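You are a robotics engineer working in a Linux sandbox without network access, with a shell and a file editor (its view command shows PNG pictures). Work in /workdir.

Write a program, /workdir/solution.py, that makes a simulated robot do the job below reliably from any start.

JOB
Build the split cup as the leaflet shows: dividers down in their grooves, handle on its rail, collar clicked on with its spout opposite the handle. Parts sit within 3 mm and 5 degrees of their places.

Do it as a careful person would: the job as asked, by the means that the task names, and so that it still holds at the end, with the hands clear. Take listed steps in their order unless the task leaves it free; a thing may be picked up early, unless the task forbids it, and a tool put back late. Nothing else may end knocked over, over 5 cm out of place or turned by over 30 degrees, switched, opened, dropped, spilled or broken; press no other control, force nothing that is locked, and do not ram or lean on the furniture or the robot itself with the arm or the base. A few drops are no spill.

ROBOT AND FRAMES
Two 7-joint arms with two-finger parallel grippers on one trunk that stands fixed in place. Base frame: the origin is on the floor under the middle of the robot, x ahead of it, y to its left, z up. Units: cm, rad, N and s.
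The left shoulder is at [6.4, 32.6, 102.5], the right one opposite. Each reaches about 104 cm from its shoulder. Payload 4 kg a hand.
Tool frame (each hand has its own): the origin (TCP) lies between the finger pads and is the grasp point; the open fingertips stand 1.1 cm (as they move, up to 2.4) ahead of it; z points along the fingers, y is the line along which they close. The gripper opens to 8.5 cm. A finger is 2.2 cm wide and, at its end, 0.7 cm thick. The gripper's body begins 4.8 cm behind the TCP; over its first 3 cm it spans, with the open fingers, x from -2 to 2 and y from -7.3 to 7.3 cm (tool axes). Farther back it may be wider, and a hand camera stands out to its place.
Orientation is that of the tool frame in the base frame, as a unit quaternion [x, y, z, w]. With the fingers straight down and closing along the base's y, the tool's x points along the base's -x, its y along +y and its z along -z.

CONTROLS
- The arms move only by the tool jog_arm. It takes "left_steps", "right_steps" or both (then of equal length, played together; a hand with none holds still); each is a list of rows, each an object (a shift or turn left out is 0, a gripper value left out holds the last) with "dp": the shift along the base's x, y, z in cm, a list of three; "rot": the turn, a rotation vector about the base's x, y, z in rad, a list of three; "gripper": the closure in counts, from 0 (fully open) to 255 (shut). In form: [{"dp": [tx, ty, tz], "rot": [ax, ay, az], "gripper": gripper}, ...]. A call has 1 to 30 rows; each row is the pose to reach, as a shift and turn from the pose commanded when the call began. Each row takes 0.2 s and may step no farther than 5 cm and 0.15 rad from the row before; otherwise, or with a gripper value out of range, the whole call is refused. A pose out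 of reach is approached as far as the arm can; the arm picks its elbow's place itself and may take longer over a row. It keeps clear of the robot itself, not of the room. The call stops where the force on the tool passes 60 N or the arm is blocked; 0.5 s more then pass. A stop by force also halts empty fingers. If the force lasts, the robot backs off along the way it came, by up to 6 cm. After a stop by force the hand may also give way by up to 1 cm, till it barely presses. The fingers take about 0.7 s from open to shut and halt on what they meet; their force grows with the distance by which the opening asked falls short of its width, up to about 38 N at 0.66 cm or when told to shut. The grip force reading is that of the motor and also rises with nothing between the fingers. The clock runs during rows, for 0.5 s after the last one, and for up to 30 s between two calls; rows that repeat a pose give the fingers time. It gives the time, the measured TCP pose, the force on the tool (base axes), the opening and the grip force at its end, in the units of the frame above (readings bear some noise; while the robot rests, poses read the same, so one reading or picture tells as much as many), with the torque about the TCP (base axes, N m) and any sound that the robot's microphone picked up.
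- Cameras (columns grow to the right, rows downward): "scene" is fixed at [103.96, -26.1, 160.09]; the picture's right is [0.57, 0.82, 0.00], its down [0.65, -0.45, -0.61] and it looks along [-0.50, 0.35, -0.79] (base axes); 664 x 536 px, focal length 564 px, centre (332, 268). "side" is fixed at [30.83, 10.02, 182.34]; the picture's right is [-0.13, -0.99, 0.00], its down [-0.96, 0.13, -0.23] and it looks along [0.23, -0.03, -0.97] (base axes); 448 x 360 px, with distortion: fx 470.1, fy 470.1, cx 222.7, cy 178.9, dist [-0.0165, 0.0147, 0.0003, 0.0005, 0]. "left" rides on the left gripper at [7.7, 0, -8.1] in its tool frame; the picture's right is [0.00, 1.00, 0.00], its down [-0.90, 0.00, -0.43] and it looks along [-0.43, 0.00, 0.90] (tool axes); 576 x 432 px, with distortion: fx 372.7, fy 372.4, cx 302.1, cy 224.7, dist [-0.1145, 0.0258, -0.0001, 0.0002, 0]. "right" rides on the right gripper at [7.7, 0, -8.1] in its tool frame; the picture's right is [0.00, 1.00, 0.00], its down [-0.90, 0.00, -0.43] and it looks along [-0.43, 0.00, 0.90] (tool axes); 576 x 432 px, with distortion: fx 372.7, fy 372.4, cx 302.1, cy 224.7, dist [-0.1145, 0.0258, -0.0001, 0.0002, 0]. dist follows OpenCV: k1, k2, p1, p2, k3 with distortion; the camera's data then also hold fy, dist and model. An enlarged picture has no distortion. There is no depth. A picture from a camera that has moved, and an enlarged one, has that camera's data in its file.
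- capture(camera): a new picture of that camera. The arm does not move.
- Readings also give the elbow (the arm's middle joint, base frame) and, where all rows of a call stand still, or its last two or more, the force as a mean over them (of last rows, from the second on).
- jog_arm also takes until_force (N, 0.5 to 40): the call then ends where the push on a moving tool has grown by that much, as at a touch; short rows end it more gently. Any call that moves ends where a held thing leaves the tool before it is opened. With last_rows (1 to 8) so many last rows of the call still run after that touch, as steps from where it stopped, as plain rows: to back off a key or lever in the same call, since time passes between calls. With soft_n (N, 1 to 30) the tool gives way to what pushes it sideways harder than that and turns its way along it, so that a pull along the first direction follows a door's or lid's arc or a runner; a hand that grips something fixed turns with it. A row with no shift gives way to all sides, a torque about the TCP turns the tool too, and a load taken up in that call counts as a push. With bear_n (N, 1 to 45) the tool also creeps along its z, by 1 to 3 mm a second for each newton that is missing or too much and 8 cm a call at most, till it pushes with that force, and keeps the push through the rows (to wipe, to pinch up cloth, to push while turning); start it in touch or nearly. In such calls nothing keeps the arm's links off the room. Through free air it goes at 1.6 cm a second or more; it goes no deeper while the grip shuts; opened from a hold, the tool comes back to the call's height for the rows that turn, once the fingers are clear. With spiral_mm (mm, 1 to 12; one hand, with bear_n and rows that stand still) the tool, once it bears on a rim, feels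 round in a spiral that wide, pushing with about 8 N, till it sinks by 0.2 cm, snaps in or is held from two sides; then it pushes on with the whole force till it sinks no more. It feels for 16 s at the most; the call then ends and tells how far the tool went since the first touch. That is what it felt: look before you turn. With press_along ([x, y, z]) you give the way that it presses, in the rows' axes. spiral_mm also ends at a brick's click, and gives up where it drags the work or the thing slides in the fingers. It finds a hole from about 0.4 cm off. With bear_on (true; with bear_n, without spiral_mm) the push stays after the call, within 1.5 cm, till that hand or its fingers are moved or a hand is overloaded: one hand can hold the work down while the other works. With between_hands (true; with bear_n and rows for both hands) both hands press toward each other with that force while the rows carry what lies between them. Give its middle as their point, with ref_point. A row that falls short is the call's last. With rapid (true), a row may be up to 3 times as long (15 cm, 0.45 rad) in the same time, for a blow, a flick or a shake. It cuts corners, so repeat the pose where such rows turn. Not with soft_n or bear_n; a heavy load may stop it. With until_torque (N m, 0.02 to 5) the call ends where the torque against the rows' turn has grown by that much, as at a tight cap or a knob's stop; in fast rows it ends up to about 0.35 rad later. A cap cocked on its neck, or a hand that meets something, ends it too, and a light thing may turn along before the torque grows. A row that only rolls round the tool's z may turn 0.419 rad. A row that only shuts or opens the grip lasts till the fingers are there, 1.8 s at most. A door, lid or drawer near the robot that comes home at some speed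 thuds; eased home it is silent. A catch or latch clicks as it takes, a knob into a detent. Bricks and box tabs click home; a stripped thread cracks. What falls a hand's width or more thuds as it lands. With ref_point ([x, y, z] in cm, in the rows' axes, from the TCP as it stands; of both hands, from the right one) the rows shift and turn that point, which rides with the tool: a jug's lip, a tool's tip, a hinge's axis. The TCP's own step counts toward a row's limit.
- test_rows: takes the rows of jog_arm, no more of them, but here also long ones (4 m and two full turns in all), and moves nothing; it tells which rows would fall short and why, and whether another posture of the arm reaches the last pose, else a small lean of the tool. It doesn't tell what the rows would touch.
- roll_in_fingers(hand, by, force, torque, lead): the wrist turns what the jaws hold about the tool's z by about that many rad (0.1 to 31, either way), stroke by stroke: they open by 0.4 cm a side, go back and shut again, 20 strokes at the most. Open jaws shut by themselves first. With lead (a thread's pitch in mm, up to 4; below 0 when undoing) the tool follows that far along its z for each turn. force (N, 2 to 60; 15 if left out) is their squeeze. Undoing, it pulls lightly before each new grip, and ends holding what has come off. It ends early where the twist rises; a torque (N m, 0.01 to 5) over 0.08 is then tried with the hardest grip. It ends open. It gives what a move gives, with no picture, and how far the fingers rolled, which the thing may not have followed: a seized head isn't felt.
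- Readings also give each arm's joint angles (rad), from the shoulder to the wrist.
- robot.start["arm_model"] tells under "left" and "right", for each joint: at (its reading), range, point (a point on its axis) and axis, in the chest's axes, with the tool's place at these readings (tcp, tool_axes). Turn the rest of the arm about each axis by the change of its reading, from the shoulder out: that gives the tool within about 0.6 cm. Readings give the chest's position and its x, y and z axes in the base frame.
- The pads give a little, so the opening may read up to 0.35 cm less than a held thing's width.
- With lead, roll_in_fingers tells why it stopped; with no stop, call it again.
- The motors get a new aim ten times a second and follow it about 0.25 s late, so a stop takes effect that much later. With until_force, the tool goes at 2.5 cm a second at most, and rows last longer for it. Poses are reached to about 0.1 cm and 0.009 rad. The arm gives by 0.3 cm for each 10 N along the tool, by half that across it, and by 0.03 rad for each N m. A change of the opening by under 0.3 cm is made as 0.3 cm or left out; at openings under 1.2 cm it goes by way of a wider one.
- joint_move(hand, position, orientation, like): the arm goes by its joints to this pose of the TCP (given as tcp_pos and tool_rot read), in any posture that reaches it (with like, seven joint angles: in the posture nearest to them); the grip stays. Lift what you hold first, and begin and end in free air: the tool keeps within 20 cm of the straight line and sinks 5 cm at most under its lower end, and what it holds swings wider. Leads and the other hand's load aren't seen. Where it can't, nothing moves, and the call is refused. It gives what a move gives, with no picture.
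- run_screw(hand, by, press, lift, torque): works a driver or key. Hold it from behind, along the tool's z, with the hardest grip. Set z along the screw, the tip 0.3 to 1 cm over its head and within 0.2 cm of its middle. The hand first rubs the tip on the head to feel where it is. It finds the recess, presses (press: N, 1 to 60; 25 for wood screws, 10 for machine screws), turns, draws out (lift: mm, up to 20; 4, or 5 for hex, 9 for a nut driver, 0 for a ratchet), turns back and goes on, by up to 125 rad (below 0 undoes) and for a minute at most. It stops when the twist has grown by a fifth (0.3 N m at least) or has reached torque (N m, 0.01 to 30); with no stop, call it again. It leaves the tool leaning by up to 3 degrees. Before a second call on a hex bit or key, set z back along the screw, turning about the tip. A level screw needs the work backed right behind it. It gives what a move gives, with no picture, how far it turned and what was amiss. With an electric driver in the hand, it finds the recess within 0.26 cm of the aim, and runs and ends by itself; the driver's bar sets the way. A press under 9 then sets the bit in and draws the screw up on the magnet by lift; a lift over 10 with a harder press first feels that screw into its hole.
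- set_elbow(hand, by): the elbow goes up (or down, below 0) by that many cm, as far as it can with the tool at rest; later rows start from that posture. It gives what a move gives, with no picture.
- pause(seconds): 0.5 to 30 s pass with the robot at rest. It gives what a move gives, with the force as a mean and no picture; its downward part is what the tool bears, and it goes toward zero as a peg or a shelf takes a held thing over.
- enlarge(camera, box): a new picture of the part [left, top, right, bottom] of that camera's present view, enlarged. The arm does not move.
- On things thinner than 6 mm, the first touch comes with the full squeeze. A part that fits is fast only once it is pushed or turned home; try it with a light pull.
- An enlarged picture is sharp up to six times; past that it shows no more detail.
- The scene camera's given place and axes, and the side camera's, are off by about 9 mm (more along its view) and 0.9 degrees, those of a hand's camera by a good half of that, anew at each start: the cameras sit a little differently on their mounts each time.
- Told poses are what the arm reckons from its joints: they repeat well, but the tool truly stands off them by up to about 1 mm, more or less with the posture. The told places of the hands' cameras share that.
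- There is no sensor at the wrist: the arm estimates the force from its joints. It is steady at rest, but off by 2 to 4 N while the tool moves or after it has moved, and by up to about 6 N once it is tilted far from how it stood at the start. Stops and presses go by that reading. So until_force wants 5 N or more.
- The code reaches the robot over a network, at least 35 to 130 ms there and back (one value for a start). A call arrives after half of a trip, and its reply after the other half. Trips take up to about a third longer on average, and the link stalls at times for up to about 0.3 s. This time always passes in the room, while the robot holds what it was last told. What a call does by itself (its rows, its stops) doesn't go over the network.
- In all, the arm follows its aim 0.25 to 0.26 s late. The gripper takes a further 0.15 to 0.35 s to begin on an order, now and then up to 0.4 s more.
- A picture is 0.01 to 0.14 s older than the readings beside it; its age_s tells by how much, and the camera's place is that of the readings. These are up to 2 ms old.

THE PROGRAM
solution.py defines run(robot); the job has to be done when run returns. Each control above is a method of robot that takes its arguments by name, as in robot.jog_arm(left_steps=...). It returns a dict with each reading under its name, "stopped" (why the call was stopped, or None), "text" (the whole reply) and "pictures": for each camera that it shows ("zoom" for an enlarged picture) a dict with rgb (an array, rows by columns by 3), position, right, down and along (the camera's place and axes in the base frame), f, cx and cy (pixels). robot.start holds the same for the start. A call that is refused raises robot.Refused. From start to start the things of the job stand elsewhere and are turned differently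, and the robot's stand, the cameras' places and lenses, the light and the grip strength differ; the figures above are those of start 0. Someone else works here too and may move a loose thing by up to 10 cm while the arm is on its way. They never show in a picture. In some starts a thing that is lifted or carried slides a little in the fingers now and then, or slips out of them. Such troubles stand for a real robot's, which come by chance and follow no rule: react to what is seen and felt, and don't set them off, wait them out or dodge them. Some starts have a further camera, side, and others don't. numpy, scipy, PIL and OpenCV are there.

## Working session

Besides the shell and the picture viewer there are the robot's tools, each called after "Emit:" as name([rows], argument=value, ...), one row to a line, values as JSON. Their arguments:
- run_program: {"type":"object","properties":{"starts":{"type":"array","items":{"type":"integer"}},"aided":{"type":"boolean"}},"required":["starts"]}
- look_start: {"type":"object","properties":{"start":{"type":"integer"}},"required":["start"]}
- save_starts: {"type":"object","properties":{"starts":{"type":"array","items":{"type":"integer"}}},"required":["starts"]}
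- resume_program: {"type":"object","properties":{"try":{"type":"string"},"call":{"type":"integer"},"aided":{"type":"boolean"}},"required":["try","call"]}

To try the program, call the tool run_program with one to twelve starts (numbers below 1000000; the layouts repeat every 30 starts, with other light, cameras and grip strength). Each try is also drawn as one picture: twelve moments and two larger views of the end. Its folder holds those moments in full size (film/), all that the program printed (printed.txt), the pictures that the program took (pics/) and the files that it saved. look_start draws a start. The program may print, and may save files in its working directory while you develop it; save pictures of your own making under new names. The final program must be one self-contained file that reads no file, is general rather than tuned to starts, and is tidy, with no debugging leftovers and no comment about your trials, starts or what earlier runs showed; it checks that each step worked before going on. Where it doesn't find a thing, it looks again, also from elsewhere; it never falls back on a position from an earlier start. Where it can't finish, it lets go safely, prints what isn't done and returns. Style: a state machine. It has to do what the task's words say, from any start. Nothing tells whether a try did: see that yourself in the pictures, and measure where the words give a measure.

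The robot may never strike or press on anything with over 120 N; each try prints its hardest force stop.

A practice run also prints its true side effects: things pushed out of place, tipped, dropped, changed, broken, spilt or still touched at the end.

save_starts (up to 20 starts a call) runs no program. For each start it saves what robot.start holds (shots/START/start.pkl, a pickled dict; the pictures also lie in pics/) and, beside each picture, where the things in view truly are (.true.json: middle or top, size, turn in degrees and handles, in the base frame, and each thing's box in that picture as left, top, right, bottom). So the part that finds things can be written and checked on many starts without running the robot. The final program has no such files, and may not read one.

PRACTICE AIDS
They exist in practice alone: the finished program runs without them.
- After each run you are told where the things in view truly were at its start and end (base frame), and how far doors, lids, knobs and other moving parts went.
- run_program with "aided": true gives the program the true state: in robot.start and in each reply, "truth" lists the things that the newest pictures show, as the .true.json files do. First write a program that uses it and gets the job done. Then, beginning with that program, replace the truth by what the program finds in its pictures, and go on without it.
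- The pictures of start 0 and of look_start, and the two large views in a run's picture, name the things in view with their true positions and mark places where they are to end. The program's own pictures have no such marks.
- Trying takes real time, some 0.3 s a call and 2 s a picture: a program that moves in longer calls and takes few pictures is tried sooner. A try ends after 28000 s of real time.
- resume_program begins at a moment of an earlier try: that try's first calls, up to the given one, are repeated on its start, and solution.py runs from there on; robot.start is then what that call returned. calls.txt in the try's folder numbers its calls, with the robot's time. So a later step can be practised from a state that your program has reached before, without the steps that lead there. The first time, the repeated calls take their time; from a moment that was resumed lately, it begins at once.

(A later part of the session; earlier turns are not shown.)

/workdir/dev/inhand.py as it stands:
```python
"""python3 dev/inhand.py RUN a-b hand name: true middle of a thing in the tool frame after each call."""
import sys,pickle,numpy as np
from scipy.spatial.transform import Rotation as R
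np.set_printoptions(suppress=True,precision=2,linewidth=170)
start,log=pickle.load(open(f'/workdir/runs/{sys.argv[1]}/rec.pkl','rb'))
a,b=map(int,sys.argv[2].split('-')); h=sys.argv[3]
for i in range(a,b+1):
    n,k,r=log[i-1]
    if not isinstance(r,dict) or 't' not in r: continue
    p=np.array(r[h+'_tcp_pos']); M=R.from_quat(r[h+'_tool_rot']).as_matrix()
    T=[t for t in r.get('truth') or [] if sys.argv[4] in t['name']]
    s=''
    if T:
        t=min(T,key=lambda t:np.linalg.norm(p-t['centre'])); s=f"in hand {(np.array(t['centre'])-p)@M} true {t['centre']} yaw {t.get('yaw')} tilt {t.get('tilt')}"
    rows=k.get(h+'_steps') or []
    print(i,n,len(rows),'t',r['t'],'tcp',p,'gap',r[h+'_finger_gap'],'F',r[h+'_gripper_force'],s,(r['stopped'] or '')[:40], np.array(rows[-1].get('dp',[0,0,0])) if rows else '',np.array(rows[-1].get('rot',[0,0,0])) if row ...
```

Emit:
run_program(starts=[51,59,95,6,52,49,15,16,17,18,20,23], aided=true)

```text
start 51: the program ran to its end; ended at 532 s after 378 calls; force stops 0; side effects: none; picture: runs/026_start51/film.png
truly, at the start (base frame, cm): white split cup middle [71.2, 4.9, 80.2], turned -123.0 degrees; narrow pink divider middle [68.2, 35.3, 82.2], turned -90.0 degrees; wide teal divider middle [68.2, 23.7, 82.2], turned -90.0 degrees; wide teal divider middle [76.7, 35.3, 82.2], turned -90.0 degrees; narrow pink divider middle [76.7, 23.7, 82.2], turned -90.0 degrees; purple cup handle middle [64.4, -7.2, 79.4], turned -118.0 degrees; grey spout collar middle [72.6, -24.0, 78.2], turned -90.0 degrees; cup parts board middle [70.9, -17.4, 76.4], turned -85.0 degrees
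truly, at the end (base frame, cm): white split cup middle [66.8, 6.7, 80.2], turned -113.0 degrees; narrow pink divider middle [69.4, 6.1, 81.7], turned -113.0 degrees; wide teal divider middle [67.8, 6.7, 81.7], turned -114.0 degrees; wide teal divider middle [66.2, 7.6, 81.7], turned -113.0 degrees; narrow pink divider middle [64.6, 8.2, 81.7], turned -113.0 degrees; purple cup handle middle [64.3, 1.0, 79.9], turned -113.0 degrees; grey spout collar middle [67.4, 8.1, 84.6], turned -112.0 degrees
truly, parts that move: kitchen scale tare button slides from 0 (shut) to 2 (open) mm: -0 at the start, -0 to -0 on the way, -0 at the end; spinner switch turns from -12 (shut) to 12 (open) degrees: -12 at the start, -12 to -12 on the way, -12 at the end
the split cup is built
cpu 45

start 59: the program ran to its end; ended at 555 s after 376 calls; force stops 0; side effects: none; picture: runs/026_start59/film.png
truly, at the start (base frame, cm): white split cup middle [72.1, 4.0, 80.2], turned -78.0 degrees; narrow pink divider middle [66.5, 32.1, 82.2], turned -90.0 degrees; wide teal divider middle [66.4, 20.5, 82.2], turned -90.0 degrees; wide teal divider middle [75.0, 32.0, 82.2], turned -90.0 degrees; narrow pink divider middle [74.9, 20.4, 82.2], turned -90.0 degrees; purple cup handle middle [63.2, -20.5, 79.4], turned 76.0 degrees; grey spout collar middle [71.9, -33.0, 78.1], turned -164.0 degrees
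truly, at the end (base frame, cm): white split cup middle [65.7, 0.1, 80.2], turned -115.0 degrees; narrow pink divider middle [68.3, -0.6, 81.7], turned -115.0 degrees; wide teal divider middle [66.9, 0.3, 81.7], turned -115.0 degrees; wide teal divider middle [65.1, 0.9, 81.7], turned -115.0 degrees; narrow pink divider middle [63.6, 1.6, 81.7], turned -115.0 degrees; purple cup handle middle [63.2, -5.5, 79.9], turned -115.0 degrees; grey spout collar middle [66.4, 1.4, 84.6], turned -115.0 degrees
truly, parts that move: kitchen scale tare button slides from 0 (shut) to 2 (open) mm: -0 at the start, -0 to -0 on the way, -0 at the end; spinner switch turns from -12 (shut) to 12 (open) degrees: -12 at the start, -12 to -12 on the way, -12 at the end
the split cup is built
cpu 43

start 95: the program ran to its end; ended at 563 s after 386 calls; force stops 0; side effects: none; picture: runs/026_start95/film.png
truly, at the start (base frame, cm): white split cup middle [75.0, 18.3, 80.2], turned -112.0 degrees; narrow pink divider middle [67.7, 45.6, 82.2], turned -95.0 degrees; wide teal divider middle [66.8, 34.0, 82.2], turned -95.0 degrees; wide teal divider middle [76.2, 44.9, 82.2], turned -95.0 degrees; narrow pink divider middle [75.3, 33.3, 82.2], turned -95.0 degrees; purple cup handle middle [74.3, 3.9, 79.4], turned -171.0 degrees; grey spout collar middle [74.9, -17.7, 78.2], turned -154.0 degrees; divider stand middle [71.3, 39.5, 77.6], turned -95.0 degrees; cup parts board middle [72.2, -5.5, 76.4], turned -90.0 degrees
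truly, at the end (base frame, cm): white split cup middle [65.7, 14.5, 80.2], turned -115.0 degrees; narrow pink divider middle [68.3, 13.8, 81.7], turned 65.0 degrees; wide teal divider middle [66.8, 14.5, 81.7], turned 65.0 degrees; wide teal divider middle [65.2, 15.4, 81.7], turned -115.0 degrees; narrow pink divider middle [63.6, 16.0, 81.7], turned -115.0 degrees; purple cup handle middle [63.1, 8.9, 79.9], turned -115.0 degrees; grey spout collar middle [66.4, 15.8, 84.6], turned -117.0 degrees
the split cup is built
cpu 45

start 6: the program ran to its end; ended at 624 s after 437 calls; force stops 0; side effects: none; picture: runs/026_start6/film.png
truly, at the start (base frame, cm): white split cup middle [64.5, 13.9, 80.2], turned -92.0 degrees; narrow pink divider middle [58.2, 40.3, 82.2], turned -90.0 degrees; wide teal divider middle [58.2, 28.7, 82.2], turned -90.0 degrees; wide teal divider middle [66.7, 40.3, 82.2], turned -90.0 degrees; narrow pink divider middle [66.7, 28.7, 82.2], turned -90.0 degrees; purple cup handle middle [60.1, 0.1, 79.4], turned -13.0 degrees; grey spout collar middle [63.5, -12.7, 78.2], turned 3.0 degrees; divider stand middle [62.2, 34.5, 77.6], turned -90.0 degrees; spinner switch middle [75.8, -66.0, 78.4], turned to -12.0 degrees (shut -12.0, open 12.0); kitchen scale tare button middle [78.9, -45.5, 78.1], slid to -0.0 (shut 0.0, open 0.2)
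truly, at the end (base frame, cm): white split cup middle [56.8, 13.4, 80.2], turned -113.0 degrees; narrow pink divider middle [59.4, 12.9, 81.7], turned -113.0 degrees; wide teal divider middle [57.9, 13.6, 81.7], turned -113.0 degrees; wide teal divider middle [56.1, 14.2, 81.7], turned -113.0 degrees; narrow pink divider middle [54.6, 14.8, 81.7], turned -113.0 degrees; purple cup handle middle [54.4, 7.7, 79.9], turned -113.0 degrees; grey spout collar middle [57.4, 14.8, 84.6], turned -111.0 degrees; divider stand middle [62.0, 34.5, 77.6], turned -90.0 degrees
truly, parts that move: spinner switch turns from -12 (shut) to 12 (open) degrees: -12 at the start, -12 to -12 on the way, -12 at the end; kitchen scale tare button slides from 0 (shut) to 2 (open) mm: -0 at the start, -0 to -0 on the way, -0 at the end
setback in pick: the teal divider has slipped out of the fingers
the split cup is built
cpu 52

start 52: the program ran to its end; ended at 753 s after 539 calls; force stops 0; side effects: sc narrow0 on the floor; picture: runs/026_start52/film.png
truly, at the start (base frame, cm): white split cup middle [67.8, 17.1, 80.2], turned -27.0 degrees; narrow pink divider middle [62.8, 45.3, 82.2], turned -89.0 degrees; wide teal divider middle [63.0, 33.7, 82.2], turned -89.0 degrees; wide teal divider middle [71.3, 45.4, 82.2], turned -89.0 degrees; narrow pink divider middle [71.5, 33.8, 82.2], turned -89.0 degrees; purple cup handle middle [72.1, 2.0, 79.4], turned 35.0 degrees; grey spout collar middle [59.3, -4.7, 78.2], turned -84.0 degrees; divider stand middle [66.9, 39.5, 77.6], turned -89.0 degrees
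truly, at the end (base frame, cm): white split cup middle [60.9, 13.4, 80.2], turned -109.0 degrees; narrow pink divider middle [23.4, 56.2, 0.1], turned -66.0 degrees; wide teal divider middle [62.0, 13.6, 81.7], turned 71.0 degrees; wide teal divider middle [60.3, 14.3, 81.7], turned 71.0 degrees; narrow pink divider middle [63.6, 13.0, 81.7], turned 71.0 degrees; purple cup handle middle [72.1, 2.0, 79.4], turned 35.0 degrees; grey spout collar middle [59.3, -4.7, 78.2], turned -84.0 degrees; divider stand middle [67.0, 39.5, 77.6], turned -89.0 degrees
setback in align: the pink divider has slipped out of the fingers
setback in locate: the pink divider is not where it was
setback in locate: the pink divider is not where it was
setback in locate: the pink divider was not found
setback in locate: the pink divider was not found
setback in locate: the pink divider was not found
setback in locate: the pink divider was not found
setback in locate: the pink divider was not found
not done: pink divider not in place, handle not in place, collar not in place, collar not clicked on
cpu 98

start 49: the program ran to its end; ended at 559 s after 405 calls; force stops 0; side effects: none; picture: runs/026_start49/film.png
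truly, at the start (base frame, cm): white split cup middle [62.8, 3.4, 80.2], turned -82.0 degrees; narrow pink divider middle [56.5, 31.3, 82.2], turned -87.0 degrees; wide teal divider middle [57.1, 19.7, 82.2], turned -87.0 degrees; wide teal divider middle [65.0, 31.7, 82.2], turned -87.0 degrees; narrow pink divider middle [65.6, 20.1, 82.2], turned -87.0 degrees; purple cup handle middle [69.3, -4.6, 77.0], turned -34.0 degrees; grey spout collar middle [65.4, -32.2, 78.0], turned -45.0 degrees; cup parts board middle [60.5, -19.5, 76.4], turned -92.0 degrees; divider stand middle [60.8, 25.7, 77.6], turned -87.0 degrees; split cup leaflet middle [82.5, 2.0, 89.5], turned -90.0 degrees
truly, at the end (base frame, cm): white split cup middle [56.6, 0.0, 80.2], turned -115.0 degrees; narrow pink divider middle [59.2, -0.5, 81.7], turned 65.0 degrees; wide teal divider middle [57.7, 0.1, 81.7], turned 65.0 degrees; wide teal divider middle [56.1, 1.0, 81.7], turned 65.0 degrees; narrow pink divider middle [54.5, 1.6, 81.7], turned 65.0 degrees; purple cup handle middle [54.0, -5.6, 79.9], turned -115.0 degrees; grey spout collar middle [57.3, 1.4, 84.6], turned -114.0 degrees; divider stand middle [60.8, 25.7, 77.6], turned -87.0 degrees
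truly, parts that move: kitchen scale tare button slides from 0 (shut) to 2 (open) mm: -0 at the start, -0 to -0 on the way, -0 at the end
the split cup is built
cpu 48

start 15: the program ran to its end; ended at 820 s after 592 calls; force stops 0; side effects: none; picture: runs/026_start15/film.png
truly, at the start (base frame, cm): white split cup middle [63.7, 15.8, 80.2], turned 9.0 degrees; narrow pink divider middle [57.8, 46.5, 82.2], turned -94.0 degrees; wide teal divider middle [56.9, 34.9, 82.2], turned -94.0 degrees; wide teal divider middle [66.2, 45.9, 82.2], turned -94.0 degrees; narrow pink divider middle [65.4, 34.3, 82.2], turned -94.0 degrees; purple cup handle middle [53.8, 4.1, 79.4], turned -53.0 degrees; grey spout collar middle [59.3, -13.9, 78.2], turned -54.0 degrees; cup parts board middle [61.9, -6.2, 76.4], turned -91.0 degrees; divider stand middle [61.3, 40.5, 77.6], turned -94.0 degrees
truly, at the end (base frame, cm): white split cup middle [55.8, 17.5, 80.2], turned -114.0 degrees; narrow pink divider middle [58.4, 17.0, 81.7], turned -114.0 degrees; wide teal divider middle [56.9, 17.6, 81.7], turned 66.0 degrees; wide teal divider middle [55.2, 18.4, 81.7], turned 66.0 degrees; narrow pink divider middle [65.4, 20.2, 76.1], turned 7.0 degrees; purple cup handle middle [53.8, 4.1, 79.4], turned -53.0 degrees; grey spout collar middle [59.3, -13.9, 78.2], turned -54.0 degrees; divider stand middle [61.3, 40.5, 77.6], turned -94.0 degrees
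setback in align: the pink divider has slipped out of the fingers
setback in locate: the pink divider cannot be taken as it lies
setback in locate: the pink divider cannot be taken as it lies
setback in locate: the pink divider cannot be taken as it lies
setback in locate: the pink divider cannot be taken as it lies
setback in locate: the pink divider cannot be taken as it lies
setback in locate: the pink divider cannot be taken as it lies
setback in locate: the pink divider cannot be taken as it lies
not done: pink divider not in place, handle not in place, collar not in place, collar not clicked on
cpu 98

start 16: the program ran to its end; ended at 600 s after 441 calls; force stops 0; side effects: none; picture: runs/026_start16/film.png
truly, at the start (base frame, cm): white split cup middle [62.4, 3.2, 80.2], turned -54.0 degrees; narrow pink divider middle [57.3, 31.0, 82.2], turned -95.0 degrees; wide teal divider middle [56.3, 19.4, 82.2], turned -95.0 degrees; wide teal divider middle [65.7, 30.3, 82.2], turned -95.0 degrees; narrow pink divider middle [64.7, 18.7, 82.2], turned -95.0 degrees; purple cup handle middle [66.7, -12.5, 79.4], turned 171.0 degrees; grey spout collar middle [58.9, -33.1, 78.1], turned 63.0 degrees; cup parts board middle [62.2, -20.5, 76.4], turned -90.0 degrees; divider stand middle [60.7, 24.9, 77.6], turned -95.0 degrees
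truly, at the end (base frame, cm): white split cup middle [56.6, -0.6, 80.2], turned -113.0 degrees; narrow pink divider middle [59.2, -1.2, 81.7], turned -113.0 degrees; wide teal divider middle [57.6, -0.5, 81.7], turned 67.0 degrees; wide teal divider middle [55.9, 0.3, 81.7], turned 67.0 degrees; narrow pink divider middle [54.4, 0.9, 81.7], turned 67.0 degrees; purple cup handle middle [54.2, -6.3, 79.9], turned -113.0 degrees; grey spout collar middle [57.2, 0.8, 84.6], turned -113.0 degrees
truly, parts that move: kitchen scale tare button slides from 0 (shut) to 2 (open) mm: -0 at the start, -0 to -0 on the way, -0 at the end
setback in locate: the collar is not where it was
the split cup is built
cpu 64

start 17: the program ran to its end; ended at 505 s after 377 calls; force stops 0; side effects: none; picture: runs/026_start17/film.png
truly, at the start (base frame, cm): white split cup middle [68.9, 8.4, 80.2], turned 139.0 degrees; narrow pink divider middle [62.3, 38.9, 82.2], turned -91.0 degrees; wide teal divider middle [62.2, 27.3, 82.2], turned -91.0 degrees; wide teal divider middle [70.8, 38.8, 82.2], turned -91.0 degrees; narrow pink divider middle [70.7, 27.2, 82.2], turned -91.0 degrees; purple cup handle middle [63.2, -13.6, 79.4], turned -157.0 degrees; grey spout collar middle [60.5, -24.1, 78.2], turned 169.0 degrees; cup parts board middle [65.8, -17.0, 76.4], turned -90.0 degrees; divider stand middle [66.3, 33.1, 77.6], turned -91.0 degrees
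truly, at the end (base frame, cm): white split cup middle [61.9, 1.5, 80.2], turned -115.0 degrees; narrow pink divider middle [64.5, 0.9, 81.7], turned -115.0 degrees; wide teal divider middle [63.0, 1.6, 81.7], turned 65.0 degrees; wide teal divider middle [61.3, 2.4, 81.7], turned 65.0 degrees; narrow pink divider middle [59.8, 3.1, 81.7], turned 65.0 degrees; purple cup handle middle [59.3, -4.2, 79.9], turned -115.0 degrees; grey spout collar middle [62.5, 2.8, 84.6], turned -115.0 degrees
truly, parts that move: kitchen scale tare button slides from 0 (shut) to 2 (open) mm: -0 at the start, -0 to -0 on the way, -0 at the end
the split cup is built
cpu 45

start 18: the program ran to its end; ended at 529 s after 399 calls; force stops 0; side effects: none; picture: runs/026_start18/film.png
truly, at the start (base frame, cm): white split cup middle [56.4, -3.3, 80.2], turned 145.0 degrees; narrow pink divider middle [51.5, 26.2, 82.2], turned -84.0 degrees; wide teal divider middle [52.7, 14.7, 82.2], turned -84.0 degrees; wide teal divider middle [60.0, 27.1, 82.2], turned -84.0 degrees; narrow pink divider middle [61.2, 15.6, 82.2], turned -84.0 degrees; purple cup handle middle [49.2, -28.9, 79.4], turned 26.0 degrees; grey spout collar middle [64.9, -31.3, 78.2], turned -1.0 degrees; cup parts board middle [57.2, -25.5, 76.4], turned -90.0 degrees; divider stand middle [56.1, 20.9, 77.6], turned -84.0 degrees; split cup leaflet middle [77.5, -3.0, 89.5], turned -90.0 degrees
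truly, at the end (base frame, cm): white split cup middle [51.0, -1.6, 80.2], turned -115.0 degrees; narrow pink divider middle [53.5, -2.2, 81.7], turned 65.0 degrees; wide teal divider middle [52.0, -1.5, 81.7], turned 65.0 degrees; wide teal divider middle [50.3, -0.6, 81.7], turned 65.0 degrees; narrow pink divider middle [48.8, 0.1, 81.7], turned 65.0 degrees; purple cup handle middle [48.4, -7.2, 79.9], turned -115.0 degrees; grey spout collar middle [51.6, -0.2, 84.6], turned -113.0 degrees; cup parts board middle [57.2, -25.5, 76.4], turned -90.0 degrees; divider stand middle [56.1, 20.9, 77.6], turned -84.0 degrees
truly, parts that move: kitchen scale tare button slides from 0 (shut) to 2 (open) mm: -0 at the start, -0 to -0 on the way, -0 at the end
the split cup is built
cpu 48

start 20: the program ran to its end; ended at 586 s after 428 calls; force stops 0; side effects: none; picture: runs/026_start20/film.png
truly, at the start (base frame, cm): white split cup middle [60.9, 8.4, 80.2], turned -179.0 degrees; narrow pink divider middle [56.2, 38.1, 82.2], turned -88.0 degrees; wide teal divider middle [56.7, 26.5, 82.2], turned -88.0 degrees; wide teal divider middle [64.7, 38.5, 82.2], turned -88.0 degrees; narrow pink divider middle [65.2, 26.9, 82.2], turned -88.0 degrees; purple cup handle middle [53.9, -6.7, 79.4], turned 146.0 degrees; grey spout collar middle [55.9, -25.8, 78.0], turned 107.0 degrees; divider stand middle [60.5, 32.5, 77.6], turned -88.0 degrees; cup parts board middle [62.2, -15.5, 76.4], turned -90.0 degrees
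truly, at the end (base frame, cm): white split cup middle [56.9, 5.9, 80.2], turned -114.0 degrees; narrow pink divider middle [59.4, 5.3, 81.7], turned 66.0 degrees; wide teal divider middle [58.0, 6.1, 81.7], turned 66.0 degrees; wide teal divider middle [56.2, 6.7, 81.7], turned 66.0 degrees; narrow pink divider middle [54.7, 7.5, 81.7], turned 66.0 degrees; purple cup handle middle [54.4, 0.3, 79.9], turned -114.0 degrees; grey spout collar middle [57.5, 7.3, 84.6], turned -113.0 degrees; divider stand middle [60.4, 32.5, 77.6], turned -87.0 degrees
truly, parts that move: kitchen scale tare button slides from 0 (shut) to 2 (open) mm: -0 at the start, -0 to -0 on the way, -0 at the end
setback in pick: the cup has been moved
the split cup is built
cpu 51

start 23: the program ran to its end; ended at 576 s after 425 calls; force stops 0; side effects: none; picture: runs/026_start23/film.png
truly, at the start (base frame, cm): white split cup middle [63.3, 13.2, 80.2], turned -87.0 degrees; narrow pink divider middle [56.9, 38.1, 82.2], turned -87.0 degrees; wide teal divider middle [57.6, 26.5, 82.2], turned -87.0 degrees; wide teal divider middle [65.4, 38.6, 82.2], turned -87.0 degrees; narrow pink divider middle [66.1, 27.0, 82.2], turned -87.0 degrees; purple cup handle middle [53.0, -2.7, 79.4], turned 44.0 degrees; grey spout collar middle [60.2, -14.1, 78.2], turned -150.0 degrees; cup parts board middle [61.0, -7.3, 76.4], turned -90.0 degrees; divider stand middle [61.2, 32.6, 77.6], turned -87.0 degrees
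truly, at the end (base frame, cm): white split cup middle [56.2, 11.8, 80.2], turned -113.0 degrees; narrow pink divider middle [58.8, 11.3, 81.7], turned -113.0 degrees; wide teal divider middle [57.3, 12.0, 81.7], turned 67.0 degrees; wide teal divider middle [55.6, 12.8, 81.7], turned 67.0 degrees; narrow pink divider middle [54.0, 13.4, 81.7], turned 67.0 degrees; purple cup handle middle [53.8, 6.2, 79.9], turned -113.0 degrees; grey spout collar middle [56.8, 13.3, 84.6], turned -113.0 degrees; divider stand middle [61.3, 32.6, 77.6], turned -87.0 degrees
truly, parts that move: kitchen scale tare button slides from 0 (shut) to 2 (open) mm: -0 at the start, -0 to -0 on the way, -0 at the end
setback in check: the pink divider is not seen in its place
the split cup is built
cpu 54
```

```bash
cd /workdir && cp solution.py bak/sol_026.py && rm -rf bak/src_e && cp -r src bak/src_e; for s in 52 15; do echo == $s; grep -E "STATE (pick|align)|gripped|slipped|left the tool|held|plan " runs/026_start$s/notes.txt | cut -c1-190; done
```

```text
== 52
[52] STATE pick cup t 83.4
[52] plan left 0.0 grasp t [0.   4.34 8.6 ] r [180.  -0.   0.] goal [61.17 14.   75.97] yaw -115.0 tilt 0.0
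[60] gripped 0.4 35.2 [-0.4  0.1  1.2]
[101] STATE pick teal divider t 161.2
[101] plan left 0.0 grasp t [-0.   0.  10.7] r [  0. 180.   0.] goal [62.17 13.56 76.37] yaw -110.7 tilt 0.0
[108] gripped 0.25 31.7 [0.5 1.1 1.8]
[109] STATE align teal divider t 171.6
[120] held 0.99 moved t [-0.05  0.06  0.16] r [ 0.14  0.13 -0.02] to seat t [-0.12  0.19 11.2 ] r [ 0.36  0.26 -0.01] <off [-0.    0.   -0.03] 0.5 true tilt 0> [(0.98), (0.99), (0.99)]
[124] held 0.98 moved t [-0.04 -0.04 -0.03] r [-0.14 -0.16 -0.11] to seat t [-0.09  0.09  8.54] r [ 0.22  0.1  -0.1 ] <off [ 0.01  0.04 -0.01] 0.3 true tilt 0> [(0.98), (0.98), (0.98)]
[142] STATE pick teal divider t 218.8
[142] plan left 0.34 grasp t [ 0.   0.  10.7] r [180.   0.   0.] goal [60.52 14.2  76.38] yaw -110.6 tilt 0.0
[150] gripped 0.25 31.7 [ 0.2 -0.2  0.1]
[151] STATE align teal divider t 234.6
[162] held 0.97 moved t [-0.07  0.06  0.1 ] r [ 0.17  0.1  -0.46] to seat t [-0.15  0.01 11.2 ] r [-0.18  0.2  -0.46] <off [ 0.09  0.01 -0.04] -0.1 true tilt 0> [(0.97), (0.97), (0.97)]
[166] held 0.97 moved t [ 0.04 -0.    0.05] r [ 0.02 -0.05  0.03] to seat t [-0.03 -0.02  8.55] r [-0.16  0.15 -0.02] <off [ 0.01 -0.02 -0.06] -0.6 true tilt 0> [(0.97), (0.97), (0.97)]
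[183] STATE pick pink divider t 275.6
[183] plan left 0.42 grasp t [-0.   0.  10.7] r [  0. 180.   0.] goal [64.02 12.84 76.38] yaw -110.3 tilt 0.0
[191] gripped 0.25 32.1 [-0.6  0.9  0.1]
[192] STATE align pink divider t 292.1
[195]    ! jog_arm ['heard: thud', 'stopped in row 5 (left hand): the held thing left the tool; the commanded pose is now the measured one']
>> setback in align: the pink divider has slipped out of the fingers
[296] STATE pick pink divider t 434.0
[296] plan left 0.42 grasp t [-0.   0.  10.7] r [  0. 180.   0.] goal [64.02 12.87 76.36] yaw -110.5 tilt 0.0
[303] gripped 0.25 31.4 [-1.1  0.4  0.7]
[304] STATE align pink divider t 444.8
[315] held 1.0 moved t [-0.04  0.06  0.12] r [ 0.08  0.1  -0.  ] to seat t [-0.04  0.03 11.18] r [ 0.38 -0.26 -0.58] <off [ 0.05  0.02 -0.09] 0.4 true tilt 0> [(1.0), (1.0), (1.0)]
[319] held 1.0 moved t [0.1  0.03 0.07] r [-0.06 -0.12 -0.3 ] to seat t [0.08 0.04 8.57] r [ 0.32 -0.38 -0.26] <off [ 0.03  0.01 -0.06] -0.3 true tilt 0> [(1.0), (1.0), (0.87)]
== 15
[52] STATE pick cup t 54.6
[52] plan left 0.0 grasp t [0.   4.34 8.6 ] r [180.  -0.   0.] goal [56.16 18.   76.01] yaw -115.0 tilt 0.0
[59] gripped 0.39 37.5 [-2.7 -0.1  1.7]
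[102] STATE pick teal divider t 135.0
[102] plan left 0.0 grasp t [-0.   0.  10.7] r [  0. 180.   0.] goal [57.05 17.49 76.42] yaw -115.7 tilt 0.0
[109] gripped 0.23 35.1 [-3.3  1.6  0.9]
[110] STATE align teal divider t 146.1
[121] held 0.96 moved t [-0.    0.01 -0.57] r [ 0.08 -0.21  0.05] to seat t [ 0.07  0.17 10.54] r [ 0.27 -0.33  0.01] <off [-0.02  0.01 -0.06] 0.5 true tilt 0> [(0.75), (0.96), (0.95)]
[125] held 0.96 moved t [0.02 0.   0.03] r [-0.08  0.   -0.19] to seat t [0.08 0.14 8.56] r [ 0.2  -0.33 -0.15] <off [-0.03  0.   -0.04] 0.3 true tilt 0> [(0.96), (0.96), (0.96)]
[144] STATE pick teal divider t 195.0
[144] plan left 0.32 grasp t [-0.   0.  10.7] r [  0. 180.   0.] goal [55.57 18.22 76.4 ] yaw -115.0 tilt 0.0
[151] gripped 0.23 34.4 [-3.1  0.4  0.2]
[152] STATE align teal divider t 205.4
[162] held 0.92 moved t [ 0.02 -0.02 -0.56] r [-0.07 -0.11 -0.14] to seat t [-0.03  0.17 10.59] r [ 0.54 -0.22  0.12] <off [-0.01  0.   -0.01] 0.1 true tilt 0> [(0.74), (0.73), (0.92)]
[166] held 0.9 moved t [ 0.04 -0.01 -0.01] r [ 0.08  0.12 -0.07] to seat t [-0.04  0.08  8.57] r [0.08 0.11 0.04] <off [-0.06 -0.   -0.04] 0.0 true tilt 0> [(0.9), (0.9), (0.9)]
[188] STATE pick pink divider t 257.3
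[188] plan left 0.42 grasp t [-0.   0.  10.7] r [  0. 180.   0.] goal [58.9  16.68 76.42] yaw -114.1 tilt 0.0
[196] gripped 0.23 34.2 [-2.1 -0.8  1.6]
[197] STATE align pink divider t 272.9
[206] held 0.99 moved t [ 0.11 -0.04 -0.02] r [ 0.   -0.   -0.16] to seat t [ 0.16  0.01 11.17] r [ 0.06  0.1  -0.83] <off [ 0.03 -0.04  0.04] -0.7 true tilt 0> [(0.99), (0.98), (0.79)]
[210] held 1.0 moved t [-0.01  0.01  0.04] r [ 0.09 -0.1  -0.03] to seat t [ 0.   -0.02  8.65] r [-0.01 -0.04 -0.33] <off [-0.02 -0.07  0.04] -0.2 true tilt 0> [(1.0), (1.0), (0.85)]
[228] STATE pick pink divider t 315.6
[228] plan left 0.42 grasp t [-0.   0.  10.7] r [  0. 180.   0.] goal [53.68 19.05 76.39] yaw -114.0 tilt 0.0
[235] gripped 0.23 35.2 [-3.3 -0.3  0.2]
[236] STATE align pink divider t 325.9
[239]    ! jog_arm ['heard: thud', 'stopped in row 11 (left hand): the held thing left the tool; the commanded pose is now the measured one']
>> setback in align: the pink divider has slipped out of the fingers
```

```bash
cd /workdir && python3 dev/inhand.py 026_start52 190-197 left pink | cut -c1-260; echo; python3 dev/inhand.py 026_start15 234-241 left pink | cut -c1-260; echo; python3 dev/inhand.py 026_start15 109-116 left teal | cut -c1-260; echo;  grep -E "slipped|left the tool" runs/02[3456]_start*/notes.txt | grep -v ">>" | cut -c1-170; sed -n 192,196p runs/026_start52/calls.txt | cut -c1-600
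```

```text
190 jog_arm 9 t 288.5 tcp [62.9  45.37 87.45] gap 2.01 F 0.0 in hand [-0.07 -0.15  5.25] true [62.8, 45.3, 82.2] yaw -89.0 tilt 0  [ 0.   -0.01 -4.  ] [ 0.  0. -0.]
191 jog_arm 3 t 290.3 tcp [62.87 45.37 87.47] gap 0.25 F 32.1 in hand [-0.07 -0.    5.27] true [62.9, 45.3, 82.2] yaw -89.0 tilt 0  [0 0 0] [0 0 0]
192 jog_arm 5 t 292.1 tcp [62.94 45.39 90.36] gap 0.25 F 32.1 in hand [-0.09  0.01  5.26] true [63.0, 45.3, 85.1] yaw -89.0 tilt 0  [0.  0.  2.9] [ 0.  0. -0.]
194 jog_arm 3 t 293.8 tcp [ 62.92  45.4  101.95] gap 0.25 F 31.8 in hand [-0.1   0.03  5.25] true [63.0, 45.3, 96.7] yaw -89.0 tilt 0  [ 0.    0.   11.59] [0. 0. 0.]
195 jog_arm 9 t 295.3 tcp [ 63.49  29.4  102.  ] gap 0.0 F 30.8 in hand [ 5.59  7.2  19.85] true [71.6, 33.8, 82.2] yaw -89.0 tilt 0 stopped in row 5 (left hand): the held t [  1.15 -32.51   0.  ] [ 0.    0.   -0.37]
197 jog_arm 20 t 300.1 tcp [ 42.34  42.14 106.57] gap 0.0 F 30.8 in hand [ 19.41 -23.31  24.49] true [71.6, 33.8, 82.2] yaw -89.0 tilt 0  [-21.15  12.77   4.62] [ 0.01  0.01 -2.56]

234 jog_arm 8 t 322.3 tcp [65.41 34.45 87.51] gap 2.0 F 0.1 in hand [0.02 0.02 5.31] true [65.4, 34.4, 82.2] yaw -94.0 tilt 0  [-0.01 -0.01 -4.  ] [ 0. -0. -0.]
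235 jog_arm 3 t 324.1 tcp [65.38 34.41 87.61] gap 0.23 F 35.2 in hand [-0.02 -0.    5.41] true [65.4, 34.4, 82.2] yaw -94.0 tilt 0  [0 0 0] [0 0 0]
236 jog_arm 5 t 325.9 tcp [65.41 34.46 90.45] gap 0.23 F 35.2 in hand [0.03 0.02 5.35] true [65.4, 34.4, 85.1] yaw -94.0 tilt 0  [0.  0.  2.9] [ 0. -0.  0.]
238 jog_arm 3 t 328.2 tcp [ 65.35  34.52 102.02] gap 0.23 F 34.8 in hand [ 0.09 -0.04  5.42] true [65.4, 34.4, 96.6] yaw -94.0 tilt 0  [ 0.    0.   11.62] [ 0. -0.  0.]
239 jog_arm 20 t 330.8 tcp [ 59.99  27.38 102.05] gap 0.0 F 33.1 in hand [ 1.91 10.37 20.33] true [58.4, 17.0, 81.7] yaw -114.0 tilt 0 stopped in row 11 (left hand): the held  [-10.7 -14.    0. ] [0.   0.   2.54]
241 jog_arm 2 t 332.1 tcp [ 59.95  27.43 107.96] gap 0.0 F 33.0 in hand [ 1.93 10.42 26.24] true [58.4, 17.0, 81.7] yaw -114.0 tilt 0  [0.   0.   5.97] [ 0. -0. -0.]

109 jog_arm 3 t 144.5 tcp [57.07 34.95 87.52] gap 0.23 F 35.1 in hand [0.03 0.03 5.32] true [57.0, 34.9, 82.2] yaw -94.0 tilt 0  [0 0 0] [0 0 0]
110 jog_arm 5 t 146.1 tcp [57.12 35.   90.49] gap 0.23 F 35.3 in hand [-0.03  0.01  5.29] true [57.1, 35.0, 85.2] yaw -94.0 tilt 0  [0.  0.  2.9] [-0. -0.  0.]
112 jog_arm 2 t 147.4 tcp [57.06 35.04 96.04] gap 0.23 F 34.7 in hand [0.01 0.03 5.34] true [57.0, 35.0, 90.7] yaw -94.0 tilt 0  [0.   0.   5.57] [-0. -0.  0.]
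113 jog_arm 20 t 152.0 tcp [57.16 19.03 98.02] gap 0.23 F 35.0 in hand [ 0.   -0.1   5.92] true [57.1, 19.1, 92.1] yaw 50.0 tilt 0  [  0.08 -15.92   2.  ] [-0.    0.    2.51]
114 jog_arm 2 t 153.0 tcp [57.18 17.4  98.2 ] gap 0.23 F 35.0 in hand [0.  0.  5.9] true [57.2, 17.4, 92.3] yaw 65.0 tilt 0  [ 0.01 -1.59  0.2 ] [0.   0.   0.25]
115 jog_arm 1 t 153.8 tcp [57.16 17.41 98.21] gap 0.23 F 34.6 in hand [0.02 0.02 5.91] true [57.2, 17.4, 92.3] yaw 64.0 tilt 0  [0. 0. 0.] [-0. -0. -0.]
116 jog_arm 0 t 155.0 tcp [57.16 17.41 98.21] gap 0.23 F 34.9 in hand [0.02 0.02 5.91] true [57.2, 17.4, 92.3] yaw 64.0 tilt 0   

runs/024_start1/notes.txt:[136]    ! jog_arm ['stopped in row 5 (left hand): the held thing left the tool; the commanded pose is now the measured one']
runs/024_start11/notes.txt:[343]    ! jog_arm ['stopped in row 1 (left hand): the held thing left the tool; the commanded pose is now the measured one']
runs/024_start14/notes.txt:[345]    ! jog_arm ['stopped in row 3 (left hand): the held thing left the tool; the commanded pose is now the measured one']
runs/024_start2/notes.txt:[462]    ! jog_arm ['stopped in row 3 (left hand): the held thing left the tool; the commanded pose is now the measured one']
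runs/024_start6/notes.txt:[384]    ! jog_arm ['stopped in row 4 (right hand): the held thing left the tool; the commanded pose is now the measured one']
runs/024_start6/notes.txt:[490]    ! jog_arm ['stopped in row 3 (left hand): the held thing left the tool; the commanded pose is now the measured one']
runs/024_start7/notes.txt:[210]    ! jog_arm ['stopped in row 1 (left hand): the held thing left the tool; the commanded pose is now the measured one']
runs/024_start7/notes.txt:[383]    ! jog_arm ['stopped in row 2 (left hand): the held thing left the tool; the commanded pose is now the measured one']
runs/024_start8/notes.txt:[378]    ! jog_arm ['stopped in row 3 (left hand): the held thing left the tool; the commanded pose is now the measured one']
runs/024_start9/notes.txt:[333]    ! jog_arm ['stopped in row 3 (left hand): the held thing left the tool; the commanded pose is now the measured one']
runs/025_start52/notes.txt:[204]    ! jog_arm ['stopped in row 5 (left hand): the held thing left the tool; the commanded pose is now the measured one']
runs/025_start6/notes.txt:[193]    ! jog_arm ['stopped in row 5 (left hand): the held thing left the tool; the commanded pose is now the measured one']
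runs/025_start6/notes.txt:[426]    ! jog_arm ['heard: thud', 'stopped in row 15 (right hand): the held thing left the tool; the commanded pose is now the measured one']
runs/025_start6/notes.txt:[489]    ! jog_arm ['stopped in row 4 (left hand): the held thing left the tool; the commanded pose is now the measured one']
runs/025_start6/notes.txt:[542]    ! jog_arm ['stopped in row 4 (left hand): the held thing left the tool; the commanded pose is now the measured one']
runs/026_start15/notes.txt:[239]    ! jog_arm ['heard: thud', 'stopped in row 11 (left hand): the held thing left the tool; the commanded pose is now the measured one']
runs/026_start52/notes.txt:[195]    ! jog_arm ['heard: thud', 'stopped in row 5 (left hand): the held thing left the tool; the commanded pose is now the measured one']
runs/026_start6/notes.txt:[153]    ! jog_arm ['stopped in row 1 (left hand): the held thing left the tool; the commanded pose is now the measured one']
192 292.1 s jog_arm
193 292.4 s test_rows
194 293.8 s jog_arm
195 295.3 s jog_arm
196 295.4 s test_rows
```

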